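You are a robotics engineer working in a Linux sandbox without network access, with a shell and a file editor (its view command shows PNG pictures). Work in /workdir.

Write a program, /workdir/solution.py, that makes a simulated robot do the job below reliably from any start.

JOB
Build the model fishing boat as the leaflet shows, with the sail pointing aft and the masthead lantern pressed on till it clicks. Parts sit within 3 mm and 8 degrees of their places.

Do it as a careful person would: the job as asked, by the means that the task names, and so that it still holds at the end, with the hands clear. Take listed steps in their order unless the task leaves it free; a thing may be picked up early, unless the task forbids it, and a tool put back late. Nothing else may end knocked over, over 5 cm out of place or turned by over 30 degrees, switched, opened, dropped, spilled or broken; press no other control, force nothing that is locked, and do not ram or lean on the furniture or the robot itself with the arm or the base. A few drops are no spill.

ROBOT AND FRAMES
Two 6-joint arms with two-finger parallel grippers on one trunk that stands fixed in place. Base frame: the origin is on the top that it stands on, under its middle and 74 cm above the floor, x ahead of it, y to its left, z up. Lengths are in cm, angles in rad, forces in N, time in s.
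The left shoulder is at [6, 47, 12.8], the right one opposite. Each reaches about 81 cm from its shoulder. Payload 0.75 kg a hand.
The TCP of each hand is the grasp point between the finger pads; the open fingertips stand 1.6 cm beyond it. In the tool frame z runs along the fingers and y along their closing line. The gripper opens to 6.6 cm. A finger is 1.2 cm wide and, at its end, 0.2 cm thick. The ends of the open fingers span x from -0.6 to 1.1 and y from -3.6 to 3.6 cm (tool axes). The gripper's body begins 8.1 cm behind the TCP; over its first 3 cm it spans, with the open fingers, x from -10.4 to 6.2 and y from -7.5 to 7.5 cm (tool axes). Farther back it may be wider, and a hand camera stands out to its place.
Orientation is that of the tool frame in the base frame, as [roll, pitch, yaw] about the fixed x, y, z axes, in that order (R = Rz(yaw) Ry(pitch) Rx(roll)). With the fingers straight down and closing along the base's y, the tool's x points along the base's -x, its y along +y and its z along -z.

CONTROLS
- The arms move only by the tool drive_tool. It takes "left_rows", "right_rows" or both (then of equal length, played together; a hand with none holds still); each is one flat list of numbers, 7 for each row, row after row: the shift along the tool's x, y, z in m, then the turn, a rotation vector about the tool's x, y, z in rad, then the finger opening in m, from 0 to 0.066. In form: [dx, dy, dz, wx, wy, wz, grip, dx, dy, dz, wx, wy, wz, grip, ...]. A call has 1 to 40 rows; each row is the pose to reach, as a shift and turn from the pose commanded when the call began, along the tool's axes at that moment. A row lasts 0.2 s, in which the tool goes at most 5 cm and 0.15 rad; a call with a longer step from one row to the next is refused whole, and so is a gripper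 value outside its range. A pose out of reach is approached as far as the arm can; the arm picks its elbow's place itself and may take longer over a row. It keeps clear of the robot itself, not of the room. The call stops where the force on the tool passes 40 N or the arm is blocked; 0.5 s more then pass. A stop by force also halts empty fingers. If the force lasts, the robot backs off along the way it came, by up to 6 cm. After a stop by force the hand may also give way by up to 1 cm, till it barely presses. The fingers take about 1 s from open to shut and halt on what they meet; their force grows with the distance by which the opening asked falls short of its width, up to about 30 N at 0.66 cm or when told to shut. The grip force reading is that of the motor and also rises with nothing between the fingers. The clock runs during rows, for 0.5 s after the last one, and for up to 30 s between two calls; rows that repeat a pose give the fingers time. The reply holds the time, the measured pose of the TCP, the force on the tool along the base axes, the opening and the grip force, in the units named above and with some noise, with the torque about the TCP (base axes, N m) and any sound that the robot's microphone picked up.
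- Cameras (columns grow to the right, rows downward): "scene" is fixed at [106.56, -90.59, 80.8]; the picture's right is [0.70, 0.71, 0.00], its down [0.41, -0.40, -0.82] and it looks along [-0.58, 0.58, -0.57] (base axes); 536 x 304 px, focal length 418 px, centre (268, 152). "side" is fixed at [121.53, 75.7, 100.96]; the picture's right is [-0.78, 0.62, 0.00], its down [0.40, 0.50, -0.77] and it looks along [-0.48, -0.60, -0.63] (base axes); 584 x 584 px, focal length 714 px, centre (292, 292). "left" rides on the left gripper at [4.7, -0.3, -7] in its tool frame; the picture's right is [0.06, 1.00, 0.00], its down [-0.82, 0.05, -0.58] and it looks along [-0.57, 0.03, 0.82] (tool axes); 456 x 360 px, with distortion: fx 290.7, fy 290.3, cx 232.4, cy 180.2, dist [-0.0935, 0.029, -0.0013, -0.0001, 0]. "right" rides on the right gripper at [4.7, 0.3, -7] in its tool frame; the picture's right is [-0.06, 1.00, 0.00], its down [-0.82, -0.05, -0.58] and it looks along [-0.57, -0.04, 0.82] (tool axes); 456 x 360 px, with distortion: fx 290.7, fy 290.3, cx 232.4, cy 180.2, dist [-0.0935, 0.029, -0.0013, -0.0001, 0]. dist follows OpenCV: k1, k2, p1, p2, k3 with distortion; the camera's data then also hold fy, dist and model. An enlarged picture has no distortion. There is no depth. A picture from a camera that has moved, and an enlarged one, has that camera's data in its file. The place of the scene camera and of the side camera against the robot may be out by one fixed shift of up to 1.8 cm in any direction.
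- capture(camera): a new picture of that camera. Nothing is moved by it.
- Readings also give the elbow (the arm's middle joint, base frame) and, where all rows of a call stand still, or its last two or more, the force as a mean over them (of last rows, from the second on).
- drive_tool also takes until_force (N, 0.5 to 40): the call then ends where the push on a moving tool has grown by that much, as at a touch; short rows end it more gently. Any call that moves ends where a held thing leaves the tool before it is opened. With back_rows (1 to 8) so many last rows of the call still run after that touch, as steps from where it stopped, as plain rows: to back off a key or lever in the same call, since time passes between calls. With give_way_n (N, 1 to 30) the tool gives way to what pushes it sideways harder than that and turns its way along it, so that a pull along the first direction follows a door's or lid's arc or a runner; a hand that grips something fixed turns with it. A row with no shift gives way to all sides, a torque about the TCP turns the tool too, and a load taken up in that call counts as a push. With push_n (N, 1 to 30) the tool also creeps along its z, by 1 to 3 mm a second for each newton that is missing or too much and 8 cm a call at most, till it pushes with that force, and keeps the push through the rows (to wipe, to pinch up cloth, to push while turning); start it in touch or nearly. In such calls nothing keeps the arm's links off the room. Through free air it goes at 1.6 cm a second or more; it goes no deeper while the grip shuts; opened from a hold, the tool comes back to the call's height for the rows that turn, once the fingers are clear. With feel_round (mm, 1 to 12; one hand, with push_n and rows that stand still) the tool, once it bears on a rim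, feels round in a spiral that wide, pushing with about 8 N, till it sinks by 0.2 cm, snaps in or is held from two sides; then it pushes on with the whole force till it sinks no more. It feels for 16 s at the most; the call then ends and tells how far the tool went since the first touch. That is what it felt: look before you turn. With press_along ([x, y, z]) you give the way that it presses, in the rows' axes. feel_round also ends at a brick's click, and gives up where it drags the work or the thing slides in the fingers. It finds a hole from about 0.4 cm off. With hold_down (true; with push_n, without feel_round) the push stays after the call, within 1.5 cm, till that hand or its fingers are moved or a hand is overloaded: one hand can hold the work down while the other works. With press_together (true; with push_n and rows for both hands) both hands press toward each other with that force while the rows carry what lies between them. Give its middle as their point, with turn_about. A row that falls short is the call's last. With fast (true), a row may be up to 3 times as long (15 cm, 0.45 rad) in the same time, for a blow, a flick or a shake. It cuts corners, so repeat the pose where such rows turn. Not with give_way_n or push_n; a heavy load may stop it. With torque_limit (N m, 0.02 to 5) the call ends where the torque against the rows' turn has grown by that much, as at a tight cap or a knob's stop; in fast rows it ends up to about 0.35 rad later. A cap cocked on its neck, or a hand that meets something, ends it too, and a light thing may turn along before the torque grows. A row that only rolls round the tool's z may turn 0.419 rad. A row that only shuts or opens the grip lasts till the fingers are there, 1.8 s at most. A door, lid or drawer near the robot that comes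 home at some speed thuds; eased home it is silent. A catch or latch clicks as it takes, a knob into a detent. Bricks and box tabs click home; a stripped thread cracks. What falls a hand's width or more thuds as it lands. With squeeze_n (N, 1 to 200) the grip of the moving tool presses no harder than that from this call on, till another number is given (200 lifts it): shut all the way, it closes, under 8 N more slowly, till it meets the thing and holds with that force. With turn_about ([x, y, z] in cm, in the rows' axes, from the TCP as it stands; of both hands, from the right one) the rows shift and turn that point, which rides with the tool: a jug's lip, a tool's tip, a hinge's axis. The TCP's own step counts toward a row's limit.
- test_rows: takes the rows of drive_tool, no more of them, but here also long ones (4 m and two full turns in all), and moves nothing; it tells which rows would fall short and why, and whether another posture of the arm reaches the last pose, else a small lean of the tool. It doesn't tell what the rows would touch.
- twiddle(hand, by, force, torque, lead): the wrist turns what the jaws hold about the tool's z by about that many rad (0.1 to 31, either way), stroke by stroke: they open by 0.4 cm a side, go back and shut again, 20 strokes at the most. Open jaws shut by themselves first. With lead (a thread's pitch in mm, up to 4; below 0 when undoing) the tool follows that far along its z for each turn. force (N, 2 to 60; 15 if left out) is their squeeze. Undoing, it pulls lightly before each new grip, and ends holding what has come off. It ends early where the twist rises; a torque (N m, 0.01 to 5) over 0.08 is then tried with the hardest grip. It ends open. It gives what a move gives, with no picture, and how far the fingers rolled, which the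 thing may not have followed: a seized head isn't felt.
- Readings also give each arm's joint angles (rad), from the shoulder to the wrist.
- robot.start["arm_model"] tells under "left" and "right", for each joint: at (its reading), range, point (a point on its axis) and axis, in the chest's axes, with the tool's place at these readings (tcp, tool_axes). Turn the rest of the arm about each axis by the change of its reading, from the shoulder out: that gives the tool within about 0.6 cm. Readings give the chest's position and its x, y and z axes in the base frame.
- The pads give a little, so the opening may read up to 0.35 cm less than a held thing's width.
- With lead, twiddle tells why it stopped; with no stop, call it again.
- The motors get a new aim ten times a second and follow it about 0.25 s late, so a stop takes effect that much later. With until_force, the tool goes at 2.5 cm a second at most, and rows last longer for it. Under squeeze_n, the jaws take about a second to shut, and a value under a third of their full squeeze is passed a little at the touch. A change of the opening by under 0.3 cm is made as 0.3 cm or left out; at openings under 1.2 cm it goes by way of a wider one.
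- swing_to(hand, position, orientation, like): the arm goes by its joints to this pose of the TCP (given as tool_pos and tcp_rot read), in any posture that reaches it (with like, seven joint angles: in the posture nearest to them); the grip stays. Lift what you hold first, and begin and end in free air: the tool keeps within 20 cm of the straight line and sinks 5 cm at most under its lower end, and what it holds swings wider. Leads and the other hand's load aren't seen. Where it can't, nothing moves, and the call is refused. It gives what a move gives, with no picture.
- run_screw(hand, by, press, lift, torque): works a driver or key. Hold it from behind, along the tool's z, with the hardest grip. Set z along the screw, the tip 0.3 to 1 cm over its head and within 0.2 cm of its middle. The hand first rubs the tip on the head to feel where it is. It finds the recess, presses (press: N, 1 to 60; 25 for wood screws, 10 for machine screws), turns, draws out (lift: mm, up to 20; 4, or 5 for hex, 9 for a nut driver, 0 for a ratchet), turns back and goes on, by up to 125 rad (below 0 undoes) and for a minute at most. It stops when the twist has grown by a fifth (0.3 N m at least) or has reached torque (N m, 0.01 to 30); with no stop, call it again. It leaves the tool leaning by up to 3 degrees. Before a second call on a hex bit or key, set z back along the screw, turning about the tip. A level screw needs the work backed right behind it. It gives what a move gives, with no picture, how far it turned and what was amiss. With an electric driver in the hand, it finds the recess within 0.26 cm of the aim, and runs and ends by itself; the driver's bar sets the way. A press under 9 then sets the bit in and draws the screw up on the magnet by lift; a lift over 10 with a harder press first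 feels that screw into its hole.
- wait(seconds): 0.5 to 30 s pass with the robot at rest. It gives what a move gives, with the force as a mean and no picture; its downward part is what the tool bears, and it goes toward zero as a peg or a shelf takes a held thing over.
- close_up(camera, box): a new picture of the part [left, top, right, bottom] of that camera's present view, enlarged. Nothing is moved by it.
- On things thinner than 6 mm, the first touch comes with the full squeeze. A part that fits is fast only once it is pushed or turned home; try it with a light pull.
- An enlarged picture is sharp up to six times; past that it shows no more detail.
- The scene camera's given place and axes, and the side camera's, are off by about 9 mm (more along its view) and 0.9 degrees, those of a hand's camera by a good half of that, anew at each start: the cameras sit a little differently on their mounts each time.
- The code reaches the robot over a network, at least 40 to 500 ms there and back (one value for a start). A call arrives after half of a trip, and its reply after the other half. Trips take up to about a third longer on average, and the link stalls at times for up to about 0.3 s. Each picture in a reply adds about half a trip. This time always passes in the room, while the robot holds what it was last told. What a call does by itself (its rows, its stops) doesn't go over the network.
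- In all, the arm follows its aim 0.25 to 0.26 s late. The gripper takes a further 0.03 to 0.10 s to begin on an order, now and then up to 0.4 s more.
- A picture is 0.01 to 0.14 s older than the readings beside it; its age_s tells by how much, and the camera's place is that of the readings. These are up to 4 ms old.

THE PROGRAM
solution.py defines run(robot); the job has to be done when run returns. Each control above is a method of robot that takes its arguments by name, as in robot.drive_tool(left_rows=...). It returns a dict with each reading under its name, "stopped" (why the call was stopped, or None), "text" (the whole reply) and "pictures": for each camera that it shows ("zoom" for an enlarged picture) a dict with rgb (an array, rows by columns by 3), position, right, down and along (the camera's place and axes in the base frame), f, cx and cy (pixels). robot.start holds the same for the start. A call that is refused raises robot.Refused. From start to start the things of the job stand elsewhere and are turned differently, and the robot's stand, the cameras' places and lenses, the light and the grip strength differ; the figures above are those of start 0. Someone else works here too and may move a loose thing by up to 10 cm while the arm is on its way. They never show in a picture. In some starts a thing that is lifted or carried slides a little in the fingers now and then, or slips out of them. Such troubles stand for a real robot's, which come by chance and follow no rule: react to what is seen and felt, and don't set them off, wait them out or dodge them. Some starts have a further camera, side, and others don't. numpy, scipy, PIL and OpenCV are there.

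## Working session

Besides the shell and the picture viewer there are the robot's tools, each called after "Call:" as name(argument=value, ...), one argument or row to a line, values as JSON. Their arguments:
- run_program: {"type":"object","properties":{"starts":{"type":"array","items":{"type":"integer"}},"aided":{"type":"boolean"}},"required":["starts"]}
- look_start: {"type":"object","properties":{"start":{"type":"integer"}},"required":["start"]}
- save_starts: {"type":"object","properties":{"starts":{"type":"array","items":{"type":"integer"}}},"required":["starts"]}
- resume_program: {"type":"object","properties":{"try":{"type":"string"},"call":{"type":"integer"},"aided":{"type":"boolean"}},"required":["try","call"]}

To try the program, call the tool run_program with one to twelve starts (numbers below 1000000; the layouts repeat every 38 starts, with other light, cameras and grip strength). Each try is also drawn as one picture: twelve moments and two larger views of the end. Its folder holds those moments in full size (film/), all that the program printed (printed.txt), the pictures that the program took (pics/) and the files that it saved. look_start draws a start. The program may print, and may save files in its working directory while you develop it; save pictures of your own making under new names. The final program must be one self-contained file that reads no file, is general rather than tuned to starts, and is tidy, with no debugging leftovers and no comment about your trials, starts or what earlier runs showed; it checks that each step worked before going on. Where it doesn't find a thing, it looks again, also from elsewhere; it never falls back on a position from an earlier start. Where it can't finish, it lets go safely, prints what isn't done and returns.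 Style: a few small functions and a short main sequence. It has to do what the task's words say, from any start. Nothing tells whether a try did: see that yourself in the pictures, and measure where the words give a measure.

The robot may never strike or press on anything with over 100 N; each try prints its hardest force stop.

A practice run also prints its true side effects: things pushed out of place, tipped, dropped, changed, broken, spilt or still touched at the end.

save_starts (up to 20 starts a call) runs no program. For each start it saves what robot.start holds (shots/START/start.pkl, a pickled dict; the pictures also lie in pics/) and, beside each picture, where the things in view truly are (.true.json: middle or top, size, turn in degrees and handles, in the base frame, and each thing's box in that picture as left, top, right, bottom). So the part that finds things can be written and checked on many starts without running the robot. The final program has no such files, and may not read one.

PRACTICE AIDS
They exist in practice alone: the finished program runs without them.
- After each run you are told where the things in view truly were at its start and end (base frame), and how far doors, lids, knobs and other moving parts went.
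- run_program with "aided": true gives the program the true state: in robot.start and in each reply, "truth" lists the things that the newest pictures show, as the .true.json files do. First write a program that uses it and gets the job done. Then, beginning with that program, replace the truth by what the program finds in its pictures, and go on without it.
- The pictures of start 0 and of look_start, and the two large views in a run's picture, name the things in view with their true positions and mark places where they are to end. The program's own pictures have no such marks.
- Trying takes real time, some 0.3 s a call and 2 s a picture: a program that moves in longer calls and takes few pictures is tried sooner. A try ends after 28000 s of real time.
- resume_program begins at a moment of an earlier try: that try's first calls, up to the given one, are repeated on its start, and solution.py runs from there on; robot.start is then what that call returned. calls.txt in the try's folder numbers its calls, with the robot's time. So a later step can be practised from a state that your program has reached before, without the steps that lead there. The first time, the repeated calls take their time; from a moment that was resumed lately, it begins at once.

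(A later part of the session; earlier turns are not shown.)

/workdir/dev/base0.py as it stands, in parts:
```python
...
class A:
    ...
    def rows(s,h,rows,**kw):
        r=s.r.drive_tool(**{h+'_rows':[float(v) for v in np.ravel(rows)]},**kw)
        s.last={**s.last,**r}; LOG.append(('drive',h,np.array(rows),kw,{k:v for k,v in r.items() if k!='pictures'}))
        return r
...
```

```bash
cd /workdir; cut -c1-900 runs/005_start0/printed.txt | head -128; ls runs/005_start0/pics
```

```text
/workdir/runs/005_start0 2
[{'name': 'model boat hull', 'centre': [49.0, -5.0, 6.2], 'size': [31.0, 11.0, 12.3], 'yaw': 90.0, 'tilt': 0, 'foot_top_z': [0.0, 12.3]}, {'name': 'cabin block', 'centre': [47.8, -39.9, 1.7], 'size': [6.0, 5.0, 2.4], 'yaw': 93.0, 'tilt': 0, 'foot_top_z': [0.5, 2.9]}]
right go [ 44 -35  22] err [-0.24  0.   -0.43] [-0.78  0.51  0.21] None [-9.1, -4.0, -5.5] 3.6
dict_keys(['stopped', 'text', 'time_s', 'left_tool_pos', 'left_tcp_rot', 'left_contact_force', 'left_moment', 'left_gripper_width', 'left_grasp_force', 'left_joint angles', 'left_elbow', 'right_tool_pos', 'right_tcp_rot', 'right_contact_force', 'right_moment', 'right_gripper_width', 'right_grasp_force', 'right_joint angles', 'right_elbow', "right joints allow a turn about the tool's z of", 'chest position', 'chest axes', 'truth', 'pictures']) time_s: 3.6
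left_tool_pos: [32.49, 13.67, 27.0]
left_tcp_rot: [3.131, -0.012, 3.136]
left_contact_force: [0.5, -0.7, 1.3]
left_moment: [-0.08, 0.02, -0.01]
left_gripper_width: 6.6
left_grasp_force: 0.1
left_joint angles: [0.899, 0.267, 0.0, 1.073, 0.003, 1.817, 0.894]
left_elbow: [14.51, 36.31, 40.19]
right_tool_pos: [43.76, -35.0, 21.57]
right_tcp_rot: [-3.128, -0.009, -3.138]
right_contact_force: [-9.1, -4.0, -5.5]
right_moment: [0.15, -0.22, 0.01]
right_gripper_width: 6.6
right_grasp_force: 0.1
right_joint angles: [0.312, 0.133, 0.0, 1.445, -0.01, 1.578, 0.307]
right_elbow: [15.41, -43.99, 41.68]
right joints allow a turn about the tool's z of: [2.618, -3.316]
chest position: [-0.03, 0.0, 12.8]
chest axes: [[1.0, 0.0, 0.0], [0.0, 1.0, 0.0], [0.0, 0.0, 1.0]] dict_keys([])
right go [ 44 -35  22] err [-0.07  0.   -0.22] [-0.38  0.17 -0.21] None [-6.0, -1.9, -2.6] 4.7
dict_keys(['stopped', 'text', 'taken', 'truth', 'pictures']) taken
left go [40 29 25] err [ 0.02 -0.2  -0.5 ] [0.2  0.92 0.2 ] None [11.4, -6.0, 5.6] 7.5
left go [40 29 25] err [0.01 0.1  0.07] [-0.38 -0.06 -0.03] None [12.0, -6.7, 5.3] 8.5
right go [ 49 -15  22] err [ 0.07 -1.12  0.26] [-0.14 -0.6  -4.59] None [-9.0, -7.6, -4.7] 12.1
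right go [ 49 -15  22] err [-0.11 -0.81  0.07] [-0.12 -0.32 -2.59] None [-4.3, -3.7, 0.2] 13.0
real 11.792975664138794
0 0.1 [48.91, -15.79, 22.03] [-3.136, 0.0, -1.616] [0.63, 0.824, 0.0, 0.291, -0.005, 2.023, -0.897] [-8.1, -6.8, -2.4] 14.3
0 0.1 [48.99, -15.76, 21.99] [-3.136, 0.0, -1.616] [0.63, 0.838, 0.0, 0.267, -0.005, 2.033, -0.899] [-2.1, -1.0, 1.2] 15.2
0 0.1 [48.99, -15.75, 21.99] [-3.136, 0.0, -1.616] [0.63, 0.838, 0.0, 0.267, -0.005, 2.033, -0.899] [0.6, 0.9, 2.2] 16.1
0 0.1 [48.99, -15.75, 21.99] [-3.136, 0.0, -1.616] [0.63, 0.838, 0.0, 0.267, -0.005, 2.033, -0.899] [0.8, 0.1, 2.8] 16.9
0 0.1 [49.0, -15.76, 21.99] [-3.136, 0.0, -1.614] [0.63, 0.838, 0.0, 0.267, -0.005, 2.033, -0.901] [-1.2, -0.8, 1.4] 17.8
0 0.1 [49.15, -15.75, 21.48] [-3.14, -0.005, -1.614] [0.628, 0.838, 0.0, 0.286, -0.005, 2.021, -0.902] [5.5, 3.9, 2.6] 18.7
0 0.1 [49.2, -15.8, 21.69] [-3.136, 0.0, -1.614] [0.627, 0.838, 0.0, 0.278, -0.005, 2.023, -0.904] [-7.4, -4.2, -1.9] 19.6
0 0.1 [49.21, -15.8, 21.72] [-3.134, 0.0, -1.614] [0.627, 0.838, 0.0, 0.276, -0.005, 2.023, -0.904] [-8.2, -5.5, -1.4] 20.5
0 -0.1 [49.2, -15.8, 21.42] [-3.14, -0.004, -1.614] [0.627, 0.838, 0.0, 0.286, -0.005, 2.019, -0.904] [5.5, 2.5, 2.8] 21.5
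0 -0.1 [49.27, -15.86, 20.46] [3.128, -0.015, -1.613] [0.625, 0.824, 0.0, 0.349, -0.005, 1.99, -0.906] [5.5, 3.5, -1.0] 22.6
0 -0.1 [49.22, -15.85, 20.46] [3.129, -0.016, -1.611] [0.627, 0.813, 0.0, 0.368, -0.005, 1.979, -0.908] [16.5, 11.1, 4.5] 23.4
0 -0.1 [49.14, -15.81, 20.51] [3.128, -0.016, -1.609] [0.628, 0.81, 0.0, 0.374, -0.005, 1.977, -0.908] [17.1, 11.7, 5.1] 24.4
0 -0.1 [49.05, -15.78, 20.43] [3.128, -0.016, -1.607] [0.628, 0.799, 0.0, 0.396, -0.005, 1.967, -0.908] [18.3, 13.1, 6.5] 25.3
0 -0.1 [48.9, -15.82, 20.51] [3.13, -0.016, -1.606] [0.63, 0.78, 0.0, 0.431, -0.005, 1.95, -0.908] [20.2, 14.4, 5.7] 26.2
0 -0.1 [48.71, -15.84, 20.51] [3.128, -0.015, -1.606] [0.632, 0.763, 0.0, 0.464, -0.005, 1.934, -0.908] [20.3, 14.8, 7.1] 27.1
0 -0.1 [48.6, -15.77, 20.49] [3.129, -0.016, -1.606] [0.634, 0.754, 0.0, 0.48, -0.005, 1.927, -0.904] [20.8, 15.0, 6.8] 28.0
0 -0.1 [48.6, -15.77, 20.49] [3.129, -0.016, -1.606] [0.634, 0.754, 0.0, 0.482, -0.005, 1.927, -0.904] [20.8, 14.8, 6.9] 28.9
0 -0.1 [48.39, -15.73, 20.51] [3.129, -0.016, -1.604] [0.637, 0.74, 0.0, 0.506, -0.005, 1.915, -0.902] [11.9, 8.7, 2.1] 29.8
0 -0.1 [48.43, -15.87, 20.47] [3.128, -0.016, -1.607] [0.635, 0.737, 0.0, 0.515, -0.005, 1.911, -0.902] [21.0, 15.3, 6.3] 30.8
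0 -0.1 [48.17, -15.84, 20.55] [3.129, -0.014, -1.606] [0.637, 0.717, 0.0, 0.55, -0.005, 1.895, -0.901] [21.3, 16.1, 8.0] 31.7
0 -0.1 [48.14, -15.84, 20.58] [3.129, -0.016, -1.606] [0.639, 0.716, 0.0, 0.552, -0.005, 1.894, -0.899] [21.0, 16.0, 7.5] 32.6
0 -0.1 [48.08, -15.84, 20.5] [3.129, -0.016, -1.606] [0.639, 0.71, 0.0, 0.564, -0.005, 1.887, -0.899] [21.0, 14.7, 8.4] 33.5
0 -0.1 [47.99, -15.82, 20.47] [3.129, -0.016, -1.606] [0.641, 0.705, 0.0, 0.574, -0.005, 1.883, -0.897] [20.0, 16.2, 9.0] 34.4
0 -0.1 [47.83, -15.79, 20.55] [3.129, -0.016, -1.606] [0.642, 0.696, 0.0, 0.586, -0.005, 1.878, -0.895] [21.3, 15.3, 7.8] 35.3
0 0.1 [47.8, -15.76, 20.55] [3.129, -0.016, -1.606] [0.644, 0.696, 0.0, 0.586, -0.005, 1.878, -0.894] [13.9, 9.5, 3.4] 36.2
0 0.1 [47.76, -15.62, 20.8] [3.135, -0.011, -1.606] [0.646, 0.696, 0.0, 0.576, -0.005, 1.881, -0.894] [-5.2, -4.0, -6.0] 37.1
0 0.1 [47.77, -15.63, 20.8] [3.135, -0.011, -1.606] [0.646, 0.696, 0.0, 0.576, -0.005, 1.881, -0.894] [-5.9, -4.0, -6.6] 37.9
0 0.1 [47.94, -15.79, 21.49] [-3.14, -0.004, -1.609] [0.641, 0.696, 0.0, 0.553, -0.005, 1.892, -0.894] [-12.3, -10.0, -7.1] 38.9
0 0.1 [48.0, -15.79, 21.64] [-3.136, 0.0, -1.607] [0.641, 0.698, 0.0, 0.543, -0.005, 1.895, -0.895] [-16.1, -12.1, -8.4] 39.8
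0 0.1 [48.06, -15.78, 21.68] [-3.136, -0.001, -1.607] [0.641, 0.705, 0.0, 0.531, -0.005, 1.902, -0.897] [-16.1, -11.6, -8.7] 40.7
0 0.1 [48.14, -15.77, 21.74] [-3.136, 0.0, -1.607] [0.639, 0.712, 0.0, 0.515, -0.005, 1.911, -0.897] [-15.7, -11.1, -8.0] 41.6
0 0.1 [48.24, -15.74, 21.75] [-3.136, 0.0, -1.607] [0.639, 0.723, 0.0, 0.497, -0.005, 1.918, -0.899] [-16.3, -11.5, -8.7] 42.4
1 0.1 [48.23, -15.62, 21.77] [-3.136, 0.0, -1.606] [0.641, 0.731, 0.0, 0.48, -0.005, 1.927, -0.897] [-16.0, -11.8, -8.9] 43.3
1 0.1 [48.32, -15.58, 21.72] [-3.136, -0.001, -1.606] [0.641, 0.738, 0.0, 0.468, -0.005, 1.932, -0.897] [-15.4, -11.7, -7.9] 44.2
1 0.1 [48.29, -15.43, 21.75] [-3.136, 0.0, -1.606] [0.642, 0.747, 0.0, 0.449, -0.005, 1.941, -0.895] [-15.5, -10.8, -7.3] 45.1
1 0.1 [48.31, -15.32, 21.77] [-3.136, 0.0, -1.604] [0.644, 0.761, 0.0, 0.424, -0.005, 1.953, -0.895] [-14.3, -10.7, -7.2] 46.0
1 0.1 [48.29, -15.14, 21.77] [-3.136, -0.002, -1.604] [0.648, 0.775, 0.0, 0.396, -0.005, 1.967, -0.894] [-14.0, -10.3, -6.2] 46.9
1 0.1 [48.37, -15.2, 21.81] [-3.136, 0.0, -1.606] [0.646, 0.775, 0.0, 0.394, -0.005, 1.969, -0.894] [-2.9, -2.0, -0.2] 47.8
1 0.1 [48.35, -15.03, 21.76] [-3.136, 0.0, -1.604] [0.648, 0.789, 0.0, 0.37, -0.005, 1.979, -0.894] [-12.8, -9.3, -5.6] 48.7
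1 0.1 [48.37, -14.89, 21.69] [-3.136, 0.0, -1.602] [0.651, 0.805, 0.0, 0.342, -0.005, 1.991, -0.892] [-11.6, -8.6, -4.7] 49.6
1 -0.1 [48.57, -15.04, 20.99] [3.138, -0.009, -1.605] [0.646, 0.805, 0.0, 0.367, -0.005, 1.979, -0.894] [11.5, 7.7, 3.0] 50.5
1 -0.1 [48.68, -15.17, 20.3] [3.128, -0.016, -1.607] [0.642, 0.803, 0.0, 0.396, -0.005, 1.965, -0.894] [18.1, 14.2, 5.3] 51.4
1 -0.1 [48.68, -15.17, 20.33] [3.129, -0.016, -1.607] [0.642, 0.801, 0.0, 0.396, -0.005, 1.963, -0.894] [18.0, 13.0, 5.8] 52.3
1 -0.1 [48.64, -15.35, 20.43] [3.129, -0.016, -1.609] [0.641, 0.787, 0.0, 0.421, -0.005, 1.953, -0.895] [16.5, 12.3, 5.0] 53.2
1 -0.1 [48.68, -15.57, 20.41] [3.129, -0.016, -1.611] [0.637, 0.773, 0.0, 0.447, -0.005, 1.941, -0.897] [18.6, 14.4, 7.2] 54.1
1 -0.1 [48.61, -15.57, 20.43] [3.127, -0.015, -1.609] [0.637, 0.77, 0.0, 0.454, -0.005, 1.939, -0.897] [20.8, 15.3, 7.0] 55.0
1 -0.1 [48.58, -15.73, 20.52] [3.129, -0.015, -1.611] [0.635, 0.757, 0.0, 0.473, -0.005, 1.93, -0.897] [21.1, 14.4, 8.1] 55.9
1 -0.1 [48.6, -15.78, 20.5] [3.129, -0.015, -1.611] [0.634, 0.756, 0.0, 0.48, -0.005, 1.927, -0.899] [21.1, 15.8, 8.0] 56.7
1 -0.1 [48.6, -15.78, 20.5] [3.129, -0.015, -1.611] [0.634, 0.754, 0.0, 0.48, -0.005, 1.927, -0.899] [21.0, 14.3, 7.4] 57.6
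1 -0.1 [48.61, -15.97, 20.48] [3.129, -0.015, -1.611] [0.632, 0.744, 0.0, 0.503, -0.005, 1.916, -0.902] [21.5, 15.0, 7.3] 58.5
1 -0.1 [48.62, -16.17, 20.49] [3.129, -0.016, -1.613] [0.628, 0.731, 0.0, 0.524, -0.005, 1.908, -0.904] [20.7, 14.7, 8.1] 59.4
1 -0.1 [48.6, -16.18, 20.5] [3.129, -0.016, -1.609] [0.628, 0.73, 0.0, 0.527, -0.005, 1.906, -0.906] [21.3, 15.0, 7.0] 60.3
1 -0.1 [48.57, -16.35, 20.55] [3.129, -0.016, -1.611] [0.625, 0.719, 0.0, 0.545, -0.005, 1.897, -0.908] [21.7, 15.4, 7.0] 61.2
1 -0.1 [48.62, -16.43, 20.48] [3.129, -0.014, -1.611] [0.625, 0.716, 0.0, 0.555, -0.005, 1.892, -0.909] [21.0, 15.4, 8.5] 62.1
1 -0.1 [48.61, -16.42, 20.48] [3.129, -0.014, -1.609] [0.625, 0.716, 0.0, 0.555, -0.005, 1.89, -0.909] [19.6, 13.8, 6.5] 63.0
1 -0.1 [48.57, -16.59, 20.47] [3.129, -0.016, -1.611] [0.621, 0.707, 0.0, 0.569, -0.005, 1.885, -0.911] [21.7, 15.3, 8.1] 63.9
1 0.1 [48.51, -16.54, 20.5] [3.129, -0.016, -1.611] [0.623, 0.707, 0.0, 0.569, -0.005, 1.885, -0.909] [3.9, 2.9, -2.3] 64.8
1 0.1 [48.47, -16.4, 20.84] [3.135, -0.011, -1.61] [0.627, 0.707, 0.0, 0.557, -0.005, 1.89, -0.909] [-5.1, -4.4, -6.0] 65.7
1 0.1 [48.47, -16.39, 20.85] [3.135, -0.011, -1.61] [0.627, 0.707, 0.0, 0.557, -0.005, 1.89, -0.909] [-4.8, -4.0, -5.6] 66.6
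1 0.1 [48.47, -16.36, 20.99] [3.138, -0.009, -1.609] [0.627, 0.707, 0.0, 0.552, -0.005, 1.892, -0.909] [-8.2, -6.1, -7.3] 67.5
1 0.1 [48.39, -16.22, 21.69] [-3.136, -0.002, -1.606] [0.63, 0.707, 0.0, 0.527, -0.005, 1.904, -0.908] [-15.9, -10.9, -7.7] 68.4
1 0.1 [48.38, -16.18, 21.75] [-3.136, 0.0, -1.606] [0.63, 0.71, 0.0, 0.52, -0.005, 1.909, -0.908] [-15.9, -11.8, -8.9] 69.3
1 0.1 [48.38, -16.07, 21.78] [-3.136, 0.0, -1.606] [0.632, 0.716, 0.0, 0.51, -0.005, 1.913, -0.908] [-15.3, -12.3, -7.6] 70.2
1 0.1 [48.41, -15.9, 21.74] [-3.135, 0.0, -1.604] [0.635, 0.726, 0.0, 0.49, -0.005, 1.922, -0.906] [-14.8, -12.3, -8.2] 71.1
2 0.1 [48.39, -15.91, 21.75] [-3.136, 0.0, -1.604] [0.635, 0.726, 0.0, 0.489, -0.005, 1.922, -0.906] [-14.5, -10.3, -7.2] 72.0
2 0.1 [48.32, -15.88, 21.9] [-3.135, 0.0, -1.604] [0.635, 0.726, 0.0, 0.483, -0.005, 1.929, -0.904] [-16.0, -10.6, -7.3] 72.9
2 0.1 [48.25, -15.87, 22.03] [-3.136, -0.002, -1.602] [0.637, 0.73, 0.0, 0.473, -0.005, 1.936, -0.904] [-15.4, -11.4, -8.1] 73.8
2 0.1 [48.24, -15.72, 22.09] [-3.136, 0.0, -1.602] [0.639, 0.738, 0.0, 0.454, -0.005, 1.946, -0.904] [-14.9, -10.6, -8.5] 74.6
2 0.1 [48.25, -15.75, 22.23] [-3.135, 0.0, -1.602] [0.639, 0.744, 0.0, 0.438, -0.005, 1.955, -0.902] [-14.6, -11.0, -7.2] 75.5
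2 0.1 [48.26, -15.77, 22.32] [-3.135, 0.0, -1.604] [0.639, 0.747, 0.0, 0.428, -0.005, 1.962, -0.902] [-15.3, -10.2, -6.9] 76.4
2 0.1 [48.2, -15.73, 22.43] [-3.136, 0.0, -1.604] [0.639, 0.754, 0.0, 0.412, -0.005, 1.972, -0.901] [-14.5, -10.2, -7.4] 77.3
2 0.1 [48.24, -15.76, 22.54] [-3.135, 0.0, -1.604] [0.639, 0.757, 0.0, 0.401, -0.005, 1.977, -0.901] [-13.7, -10.6, -6.2] 78.2
2 -0.1 [48.26, -15.78, 22.53] [-3.135, 0.0, -1.606] [0.639, 0.757, 0.0, 0.401, -0.005, 1.977, -0.901] [-12.7, -10.5, -5.9] 79.1
2 -0.1 [48.36, -15.84, 22.38] [-3.136, 0.0, -1.607] [0.635, 0.757, 0.0, 0.407, -0.005, 1.974, -0.902] [6.0, 3.1, 5.3] 80.0
2 -0.1 [48.46, -15.89, 22.03] [-3.14, -0.003, -1.608] [0.634, 0.757, 0.0, 0.419, -0.005, 1.965, -0.902] [8.0, 5.5, 5.6] 80.9
2 -0.1 [48.44, -15.87, 22.03] [-3.14, -0.003, -1.608] [0.635, 0.757, 0.0, 0.419, -0.005, 1.965, -0.902] [3.4, 0.7, 2.9] 81.7
2 -0.1 [48.58, -15.88, 21.7] [-3.141, -0.005, -1.609] [0.632, 0.757, 0.0, 0.431, -0.005, 1.955, -0.902] [9.5, 7.1, 5.1] 82.6
2 -0.1 [48.57, -15.8, 21.13] [3.135, -0.01, -1.607] [0.634, 0.757, 0.0, 0.45, -0.005, 1.944, -0.904] [0.2, 1.1, -2.5] 83.5
2 -0.1 [48.61, -15.79, 20.7] [3.131, -0.014, -1.606] [0.634, 0.757, 0.0, 0.468, -0.005, 1.934, -0.904] [18.9, 12.5, 8.3] 84.4
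2 -0.1 [48.57, -15.78, 20.46] [3.13, -0.016, -1.606] [0.634, 0.75, 0.0, 0.489, -0.005, 1.922, -0.906] [20.5, 14.7, 7.1] 85.3
2 -0.1 [48.53, -15.73, 20.45] [3.13, -0.016, -1.604] [0.635, 0.75, 0.0, 0.489, -0.005, 1.922, -0.904] [9.7, 7.5, 1.2] 86.2
2 -0.1 [48.65, -15.78, 20.35] [3.13, -0.014, -1.606] [0.634, 0.75, 0.0, 0.494, -0.005, 1.916, -0.906] [20.1, 13.8, 7.2] 87.1
2 -0.1 [48.64, -15.83, 20.22] [3.128, -0.016, -1.606] [0.634, 0.745, 0.0, 0.506, -0.005, 1.909, -0.906] [21.1, 15.5, 8.1] 88.0
2 -0.1 [48.63, -15.88, 20.05] [3.13, -0.016, -1.605] [0.632, 0.738, 0.0, 0.527, -0.005, 1.897, -0.906] [20.5, 15.1, 7.0] 88.8
2 -0.1 [48.67, -15.84, 19.94] [3.13, -0.016, -1.605] [0.632, 0.738, 0.0, 0.531, -0.005, 1.894, -0.906] [20.4, 14.8, 6.6] 89.7
2 -0.1 [48.66, -15.81, 19.91] [3.13, -0.016, -1.605] [0.634, 0.738, 0.0, 0.531, -0.005, 1.892, -0.906] [20.9, 14.4, 6.9] 90.6
2 -0.1 [48.7, -15.8, 19.88] [3.13, -0.014, -1.605] [0.634, 0.738, 0.0, 0.534, -0.005, 1.888, -0.906] [21.0, 12.9, 7.2] 91.5
2 -0.1 [48.62, -15.86, 19.72] [3.13, -0.016, -1.605] [0.632, 0.728, 0.0, 0.559, -0.005, 1.876, -0.906] [21.6, 15.6, 7.4] 92.5
2 0.1 [48.53, -15.78, 19.69] [3.128, -0.015, -1.604] [0.635, 0.726, 0.0, 0.56, -0.005, 1.876, -0.904] [1.4, 0.7, -3.6] 93.5
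2 0.1 [48.47, -15.72, 19.9] [3.129, -0.014, -1.604] [0.635, 0.726, 0.0, 0.553, -0.005, 1.881, -0.904] [-1.9, -1.2, -5.3] 94.4
2 0.1 [48.46, -15.74, 19.99] [3.129, -0.014, -1.602] [0.637, 0.726, 0.0, 0.55, -0.005, 1.883, -0.904] [-2.0, -1.4, -5.4] 95.2
2 0.1 [48.41, -15.69, 20.24] [3.133, -0.012, -1.602] [0.637, 0.726, 0.0, 0.541, -0.005, 1.888, -0.904] [-3.2, -3.0, -5.5] 96.1
2 0.1 [48.35, -15.67, 20.58] [3.135, -0.01, -1.602] [0.639, 0.726, 0.0, 0.531, -0.005, 1.897, -0.904] [-6.3, -3.7, -5.5] 97.1
2 0.1 [48.39, -15.74, 20.64] [3.136, -0.01, -1.604] [0.637, 0.726, 0.0, 0.527, -0.005, 1.899, -0.904] [-1.9, -2.4, -4.6] 98.0
2 0.1 [48.28, -15.69, 21.3] [3.142, -0.005, -1.602] [0.639, 0.726, 0.0, 0.504, -0.005, 1.913, -0.902] [-11.2, -8.8, -6.8] 98.9
2 0.1 [48.29, -15.71, 21.74] [-3.135, 0.0, -1.604] [0.639, 0.726, 0.0, 0.489, -0.005, 1.922, -0.901] [-15.9, -11.0, -8.1] 99.8
real 76.71614503860474
000_left.json
000_left.png
000_right.json
000_right.png
000_scene.json
000_scene.png
000_side.json
000_side.png
003_right.json
003_right.png
004_right.json
004_right.png
008_left.json
008_left.png
012_right.json
012_right.png
```

```bash
cd /workdir; cat > dev/sheet.py <<'E'
import sys,cv2,numpy as np
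def sheet(ims,out,cols=3,w=None):
    ims=[cv2.imread(i) if isinstance(i,str) else i for i in ims]
    if w: ims=[cv2.resize(i,(w,int(i.shape[0]*w/i.shape[1])),interpolation=cv2.INTER_AREA if w<i.shape[1] else cv2.INTER_CUBIC) for i in ims]
    W=max(i.shape[1] for i in ims); rows=[]
    for k in range(0,len(ims),cols):
        H=max(i.shape[0] for i in ims[k:k+cols]); r=np.zeros((H,W*cols,3),np.uint8)
        for j,i in enumerate(ims[k:k+cols]): r[:i.shape[0],j*W:j*W+i.shape[1]]=i
        rows.append(r)
    cv2.imwrite(out,np.vstack(rows))
if __name__=='__main__':
    sheet(sys.argv[4:],sys.argv[1],int(sys.argv[2]),int(sys.argv[3]))
E
python dev/sheet.py tmp/a.png 3 0 runs/005_start0/pics/{004_right,008_left,012_right}.png
cat > dev/kin.py <<'E'
import numpy as np
from scipy.spatial.transform import Rotation as Rot
def rz(a): c,s=np.cos(a),np.sin(a); return np.array([[c,-s,0],[s,c,0],[0,0,1]])
class Chain:
    def __init__(s,m,chest=(0,0,12.8)):
        k=[0,1,3,4,5,6]
        s.at=np.array(m['at'])[k]; s.pt=np.array(m['point'])[k]+chest; s.ax=np.array(m['axis'])[k]; s.ax/=np.linalg.norm(s.ax,axis=1)[:,None]
        s.T=np.eye(4); s.T[:3,:3]=Rot.from_matrix(np.array(m['tool_axes']).T).as_matrix(); s.T[:3,3]=np.array(m['tcp'])+chest
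        s.range=np.array(m['range'])[k]
    def fk(s,q):
        T=np.eye(4); P=[];Ax=[]
        for i in range(6):
            P.append(T[:3,:3]@s.pt[i]+T[:3,3]); Ax.append(T[:3,:3]@s.ax[i])
            M=np.eye(4); M[:3,:3]=Rot.from_rotvec(s.ax[i]*(q[i]-s.at[i])).as_matrix(); M[:3,3]=s.pt[i]-M[:3,:3]@s.pt[i]; T=T@M
        T=T@s.T; Ax=np.array(Ax)
        return T,np.vstack([np.cross(Ax,T[:3,3]-P).T,Ax.T])
    def ik(s,T,q):
        q=np.array(q,float)
        for _ in range(30):
            F,J=s.fk(q); e=np.r_[T[:3,3]-F[:3,3],Rot.from_matrix(T[:3,:3]@F[:3,:3].T).as_rotvec()]
            W=np.array([1,1,1,20,20,20.]); Jw=J*W[:,None]
            d=np.linalg.solve(Jw.T@Jw+1e-2*np.eye(6),Jw.T@(e*W)); q+=d*min(1,0.3/max(abs(d).max(),1e-9))
            if abs(d).max()<1e-6: break
        return q
def pose(r,h):
    T=np.eye(4); T[:3,:3]=Rot.from_euler('xyz',r[h+'_tcp_rot']).as_matrix(); T[:3,3]=r[h+'_tool_pos']; return T
def joints(r,h): return np.array(r[h+'_joint angles'])[[0,1,3,4,5,6]]
E
python - <<'E'
import sys; sys.path.insert(0,'dev')
from kin import *
import pickle
np.set_printoptions(precision=3,suppress=True,linewidth=200)
st=pickle.load(open('shots/0/start.pkl','rb')); L=pickle.load(open('runs/005_start0/log.pkl','rb'))
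c=Chain(st['arm_model']['right'])
for mode in (0,1):
  C=pose(st,'right')
  if mode: C[:3,:3]=np.diag([-1,1,-1]); C[2,3]=24
  n=0
  for e in L:
    if e[0]=='drive' and e[1]=='right':
        row=e[2][-1]; D=np.eye(4); D[:3,3]=row[:3]*100; D[:3,:3]=Rot.from_rotvec(row[3:6]).as_matrix(); C=C@D
        r=e[4]; q=joints(r,'right'); F,J=c.fk(q); J[:3]/=100
        tau=J.T@np.r_[r['right_contact_force'],r['right_moment']]
        n+=1
        if n<4 or n%5==0: print(c.ik(C,q)-q,tau,(F-pose(r,'right'))[:3,3])
  print()
E
```

```text
[-0.006 -0.001 -0.014  0.01   0.001 -0.002] [-0.411  1.056  3.375 -0.117  1.703 -0.009] [-0.011 -0.034 -0.006]
[-0.01  -0.003 -0.018  0.016  0.004 -0.009] [-0.02   0.712  2.276 -0.096  1.497  0.019] [0.043 0.017 0.012]
[ 0.007 -0.008 -0.     0.018 -0.007 -0.062] [-0.564  1.16   1.842 -0.271  2.129  0.071] [ 0.015  0.008 -0.008]
[ 0.017 -0.002  0.     0.022 -0.008 -0.099] [-0.423  0.076  1.14  -0.191  1.886  0.03 ] [ 0.031 -0.01   0.012]
[ 0.014 -0.011  0.     0.022 -0.007 -0.099] [-0.074 -0.561 -0.932 -0.117 -1.102  0.04 ] [ 0.014 -0.018 -0.047]
[ 0.016 -0.027  0.     0.022 -0.006 -0.093] [-0.371 -0.615 -2.689 -0.115 -3.705  0.02 ] [-0.027  0.034  0.066]
[ 0.014 -0.027  0.     0.021 -0.008 -0.093] [-0.041 -1.362 -4.233  0.03  -4.849 -0.061] [ 0.003 -0.019  0.049]
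[ 0.014  0.269 -0.6    0.024  0.296 -0.087] [ 0.191 -1.606 -4.735  0.102 -4.947 -0.001] [-0.009  0.028 -0.077]
[ 0.008  0.277 -0.6    0.024  0.297 -0.091] [ 0.011  2.354  2.185  0.087  1.044 -0.05 ] [0.021 0.003 0.066]
[ 0.01   0.294 -0.6    0.024  0.294 -0.093] [ 0.23   2.186  3.875  0.136  3.559 -0.01 ] [ 0.002 -0.033  0.022]
[ 0.01  -0.004  0.     0.022 -0.006 -0.095] [ 0.009  1.995  3.342  0.044  3.356 -0.01 ] [ 0.029 -0.005 -0.035]
[ 0.013 -0.019  0.     0.022 -0.005 -0.091] [-0.37  -0.202 -1.71  -0.083 -2.49  -0.031] [-0.021  0.006 -0.011]
[ 0.014 -0.029  0.     0.021 -0.007 -0.096] [-0.005 -1.444 -4.174  0.045 -4.831 -0.011] [ 0.012 -0.007 -0.008]
[ 0.015  0.27  -0.6    0.024  0.294 -0.091] [-0.107 -2.035 -4.715 -0.005 -4.769 -0.011] [-0.036 -0.025  0.02 ]
[ 0.014  0.27  -0.6    0.024  0.296 -0.093] [-0.061 -1.928 -5.012  0.036 -5.    -0.011] [ 0.051 -0.032  0.021]
[ 0.013  0.293 -0.6    0.024  0.296 -0.088] [ 0.316  2.034  3.835  0.189  3.564 -0.039] [ 0.011  0.022 -0.005]
[ 0.013 -0.003  0.     0.021 -0.009 -0.093] [ 0.525  1.819  3.583  0.244  3.57  -0.04 ] [ 0.006 -0.047  0.029]
[ 0.009 -0.003  0.     0.022 -0.008 -0.095] [ 0.236  1.934  3.246  0.115  3.298 -0.01 ] [ 0.021 -0.012  0.006]
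[ 0.013 -0.005  0.     0.022 -0.009 -0.094] [-0.752 -0.947 -0.783 -0.173 -0.343 -0.011] [-0.005  0.024  0.055]
[ 0.013 -0.026  0.     0.021 -0.01  -0.093] [ 0.191  0.516 -1.379  0.104 -2.236 -0.031] [ 0.024 -0.03   0.046]
[ 0.014  0.27  -0.6    0.024  0.296 -0.085] [-0.338 -1.576 -4.493 -0.067 -4.778 -0.051] [-0.023  0.045  0.028]
[ 0.011  0.271 -0.6    0.024  0.297 -0.087] [ 0.072  2.372  1.506  0.077  0.169 -0.04 ] [-0.012  0.032  0.04 ]
[ 0.009 -0.004  0.     0.021 -0.009 -0.096] [0.326 2.25  3.848 0.175 3.589 0.001] [-0.022  0.001  0.021]

[ 0.008 -0.012 -0.009 -0.016 -0.004  0.009] [-0.411  1.056  3.375 -0.117  1.703 -0.009] [-0.011 -0.034 -0.006]
[ 0.005 -0.014 -0.013 -0.011 -0.001  0.001] [-0.02   0.712  2.276 -0.096  1.497  0.019] [0.043 0.017 0.012]
[ 0.021 -0.009  0.    -0.013 -0.008 -0.066] [-0.564  1.16   1.842 -0.271  2.129  0.071] [ 0.015  0.008 -0.008]
[ 0.031 -0.003  0.    -0.009 -0.009 -0.102] [-0.423  0.076  1.14  -0.191  1.886  0.03 ] [ 0.031 -0.01   0.012]
[ 0.028 -0.012  0.    -0.008 -0.008 -0.102] [-0.074 -0.561 -0.932 -0.117 -1.102  0.04 ] [ 0.014 -0.018 -0.047]
[ 0.03  -0.028  0.    -0.008 -0.007 -0.094] [-0.371 -0.615 -2.689 -0.115 -3.705  0.02 ] [-0.027  0.034  0.066]
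[ 0.028 -0.028  0.    -0.008 -0.009 -0.093] [-0.041 -1.362 -4.233  0.03  -4.849 -0.061] [ 0.003 -0.019  0.049]
[ 0.028  0.269 -0.6   -0.01   0.295 -0.097] [ 0.191 -1.606 -4.735  0.102 -4.947 -0.001] [-0.009  0.028 -0.077]
[ 0.022  0.276 -0.6   -0.01   0.296 -0.101] [ 0.011  2.354  2.185  0.087  1.044 -0.05 ] [0.021 0.003 0.066]
[ 0.024  0.294 -0.6   -0.01   0.293 -0.103] [ 0.23   2.186  3.875  0.136  3.559 -0.01 ] [ 0.002 -0.033  0.022]
[ 0.024 -0.005  0.    -0.008 -0.008 -0.096] [ 0.009  1.995  3.342  0.044  3.356 -0.01 ] [ 0.029 -0.005 -0.035]
[ 0.026 -0.019  0.    -0.008 -0.006 -0.093] [-0.37  -0.202 -1.71  -0.083 -2.49  -0.031] [-0.021  0.006 -0.011]
[ 0.028 -0.03   0.    -0.008 -0.008 -0.097] [-0.005 -1.444 -4.174  0.045 -4.831 -0.011] [ 0.012 -0.007 -0.008]
[ 0.029  0.27  -0.6   -0.01   0.292 -0.102] [-0.107 -2.035 -4.715 -0.005 -4.769 -0.011] [-0.036 -0.025  0.02 ]
[ 0.028  0.269 -0.6   -0.01   0.295 -0.102] [-0.061 -1.928 -5.012  0.036 -5.    -0.011] [ 0.051 -0.032  0.021]
[ 0.027  0.292 -0.6   -0.01   0.295 -0.098] [ 0.316  2.034  3.835  0.189  3.564 -0.039] [ 0.011  0.022 -0.005]
[ 0.027 -0.004  0.    -0.008 -0.01  -0.092] [ 0.525  1.819  3.583  0.244  3.57  -0.04 ] [ 0.006 -0.047  0.029]
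[ 0.023 -0.004  0.    -0.008 -0.009 -0.096] [ 0.236  1.934  3.246  0.115  3.298 -0.01 ] [ 0.021 -0.012  0.006]
[ 0.027 -0.006 -0.    -0.008 -0.01  -0.095] [-0.752 -0.947 -0.783 -0.173 -0.343 -0.011] [-0.005  0.024  0.055]
[ 0.027 -0.027  0.    -0.008 -0.011 -0.092] [ 0.191  0.516 -1.379  0.104 -2.236 -0.031] [ 0.024 -0.03   0.046]
[ 0.028  0.269 -0.6   -0.01   0.295 -0.095] [-0.338 -1.576 -4.493 -0.067 -4.778 -0.051] [-0.023  0.045  0.028]
[ 0.025  0.27  -0.6   -0.01   0.296 -0.097] [ 0.072  2.372  1.506  0.077  0.169 -0.04 ] [-0.012  0.032  0.04 ]
[ 0.023 -0.004  0.    -0.008 -0.01  -0.095] [0.326 2.25  3.848 0.175 3.589 0.001] [-0.022  0.001  0.021]
```

View /workdir/tmp/a.png

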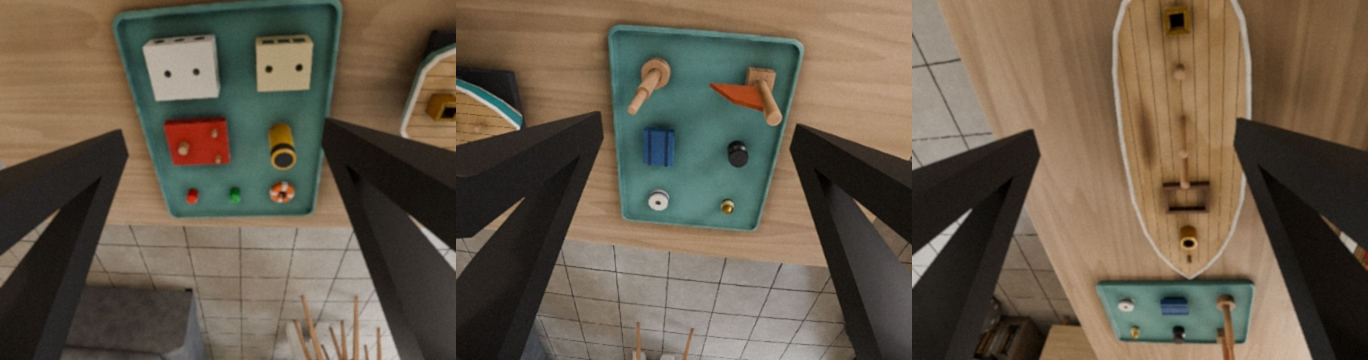

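```bash
cd /workdir; cat > dev/base1.py <<'E'
import pickle,time,cv2
LOG=[]
def tool(p,yaw,pitch=0):
    T=np.eye(4); T[:3,3]=p
    T[:3,:3]=(Rot.from_euler('z',yaw,degrees=True)*Rot.from_euler('y',-pitch,degrees=True)).as_matrix()@np.diag([-1.,1,-1]); return T
class Arm:
    def __init__(s,robot,h):
        s.r=robot; s.h=h; s.last=robot.start; s.grip=6.6; s.c=Chain(robot.start['arm_model'][h]); s.cmd=pose(s.last,h)
    def log(s,kind,r,**kw):
        s.last=r; LOG.append(dict(kind=kind,hand=s.h,cmd=s.cmd.copy(),r={k:v for k,v in r.items() if k!='pictures'},**kw))
    def swing(s,T):
        r=s.r.swing_to(hand=s.h,position=T[:3,3].tolist(),orientation=Rot.from_matrix(T[:3,:3]).as_euler('xyz').tolist())
        s.cmd=T.copy(); s.log('swing',r); return r
    def path(s,Ts,tag='',**kw):
        rows=[]
        for T in Ts:
            D=np.linalg.inv(s.cmd)@T; rows+=[*(D[:3,3]/100),*Rot.from_matrix(D[:3,:3]).as_rotvec(),s.grip/100]
        r=s.r.drive_tool(**{s.h+'_rows':[float(v) for v in rows]},**kw)
        s.cmd=Ts[-1].copy(); s.log('drive',r,tag=tag); return r
    def go(s,T,grip=None,step=3.,hold=0,**kw):
        if grip is not None: s.grip=grip
        D=np.linalg.inv(s.cmd)@T; w=Rot.from_matrix(D[:3,:3]).as_rotvec()
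        n=int(max(1,np.ceil(np.linalg.norm(D[:3,3])/step),np.ceil(np.linalg.norm(w)/0.13))); Ts=[]
        for k in list(range(1,n+1))+[n]*hold:
            M=np.eye(4); M[:3,3]=D[:3,3]*k/n; M[:3,:3]=Rot.from_rotvec(w*k/n).as_matrix(); Ts.append(s.cmd@M)
        return s.path(Ts,**kw)
    def show(s,tag=''):
        P=pose(s.last,s.h); r=s.last; h=s.h
        print(tag,h,np.round(s.cmd[:3,3],2),'err',np.round((P-s.cmd)[:3,3],2),np.round(np.degrees(Rot.from_matrix(P[:3,:3]@s.cmd[:3,:3].T).as_rotvec()),2),r['stopped'],r[h+'_contact_force'],r[h+'_gripper_width'],r[h+'_grasp_force'],r['time_s'])
    def pic(s,cam=None,box=None,tag=''):
        cam=cam or s.h
        r=s.r.capture(camera=cam) if box is None else s.r.close_up(camera=cam,box=[float(b) for b in box])
        p=r['pictures'][cam if box is None else 'zoom']; s.truth=r.get('truth')
        LOG.append(dict(kind='pic',cam=cam,tag=tag,p=p,box=box,truth=r.get('truth'),r={k:v for k,v in s.last.items() if k!='pictures'}))
        return p
    def zoom(s,cam,p,X,rad,tag=''):
        v=np.array(X)-p['position']; z=v@p['along']
        u=p['cx']+p['f']*(v@p['right'])/z; w=p['cy']+p['f']*(v@p['down'])/z; r=max(p['f']*rad/z,p['rgb'].shape[0]/12)
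        H,W=p['rgb'].shape[:2]
        if not(0<u<W and 0<w<H): return
        try: return s.pic(cam,[max(u-r,0),max(w-r,0),min(u+r,W),min(w+r,H)],tag)
        except s.r.Refused as e: print('refused',e)
def save(): pickle.dump(LOG,open('log.pkl','wb'))
E
cat dev/kin.py dev/base1.py > solution.py; cat >> solution.py <<'E'
def friction(robot):
    a=Arm(robot,'right')
    r=a.swing(tool([60,-45,18],0,25)); print(r['text']); a.show()
    q0=a.c.ik(a.cmd,joints(a.last,'right'))
    F=lambda q:a.c.fk(q)[0]
    q=q0.copy()
    for n in (1,3,8):
        for sg in (1,-1,-1,1):
            d=sg*np.array([.04,.04,-.08,.06,.06,.06])*(0.7 if n==1 else 1)
            a.path([F(q+d*k/n) for k in range(1,n+1)],tag=f'big{n}'); q+=d
            if n==3: a.log('wait',robot.wait(seconds=2),tag='wait')
    for sg in [1]*6+[-1]*24+[1]*24:
        d=sg*np.array([.0015,.0015,-.003,.003,.003,.003])
        q+=d; a.path([F(q)],tag='small')
def geometry(robot,T):
    R=Arm(robot,'right'); L=Arm(robot,'left')
    R.swing(tool([36,-50,25],0,10)); L.swing(tool([36,50,25],0,10))
    for cam in('side','scene'):
        p=R.pic(cam,tag='all')
        R.zoom(cam,p,T['model boat hull'],16,'model boat hull')
    p=R.pic('side',tag='all')
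    for n in T:
        if n not in('boat leaflet','teal parts tray','model boat hull'): R.zoom('side',p,T[n],7 if 'fore' in n or 'sail' in n else 3,n)
    tr=T['wheelhouse roof']+[0,4,0]; tl=T['hatch cover']+[0,4.5,0]
    for arm,c,names,yaws in((R,tr,list(T)[1:8],(35,-25)),(L,tl,list(T)[8:14],(-75,-45))):
        for yaw,pitch,dist,z in((yaws[0],25,15,12),(yaws[1],0,9,20)):
            arm.go(tool([c[0]-dist*np.cos(np.radians(yaw)),c[1]-dist*np.sin(np.radians(yaw)),20],yaw,pitch))
            arm.go(tool([c[0]-dist*np.cos(np.radians(yaw)),c[1]-dist*np.sin(np.radians(yaw)),z],yaw,pitch),hold=2); arm.show()
            p=arm.pic(tag='tray')
            for n in names: arm.zoom(arm.h,p,T[n],7.5 if 'fore' in n or 'sail' in n else 5.0 if 'block' in n or 'roof' in n else 4,n)
    H=T['model boat hull']
    for arm,views,home in((R,[([38,-18,18],45,25),([49,-22,22],85,5),([35,-8,24],10,0)],[36,-50,25]),(L,[([40,14,16],-60,30),([47,16,24],-85,5)],[36,50,25])):
        for P,yaw,pitch in views:
            arm.go(tool([*P[:2],24],yaw,pitch)); arm.go(tool(P,yaw,pitch),hold=2); arm.show()
            p=arm.pic(tag='model boat hull')
            for dy in(-10,-2,8): arm.zoom(arm.h,p,H+[0,dy,2],6,'model boat hull')
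        arm.go(tool(home,0,10))
def push(robot,T):
    R=Arm(robot,'right'); H=T['model boat hull']
    R.swing(tool([H[0]-9.5,H[1]-7,20],30,10)); R.go(R.cmd,grip=0,hold=4); R.show()
    R.go(tool([H[0]-9.5,H[1]-7,6.2],30,10),step=1.5); R.show(); R.pic('side')
    for k in range(1,11):
        R.go(tool([H[0]-9.5+.6*k,H[1]-7,6.2],30,10),step=.2); R.show()
        if k%2==0: R.pic('side'); print([t for t in R.truth if 'hull' in t['name']])
        if R.last['stopped']: break
    R.go(tool([H[0]-9.5,H[1]-7,20],30,10))
def run(robot):
    T={t['name']:np.array(t['centre']) for t in robot.start['truth']}
    t0=time.time(); x=T['cabin block'][0]
    try:
        if x==47.8: geometry(robot,T)
        elif x==44.5: friction(robot)
        else: push(robot,T)
    finally: save(); print(t0,time.time()-t0)
E
```

```text
(no output)
```

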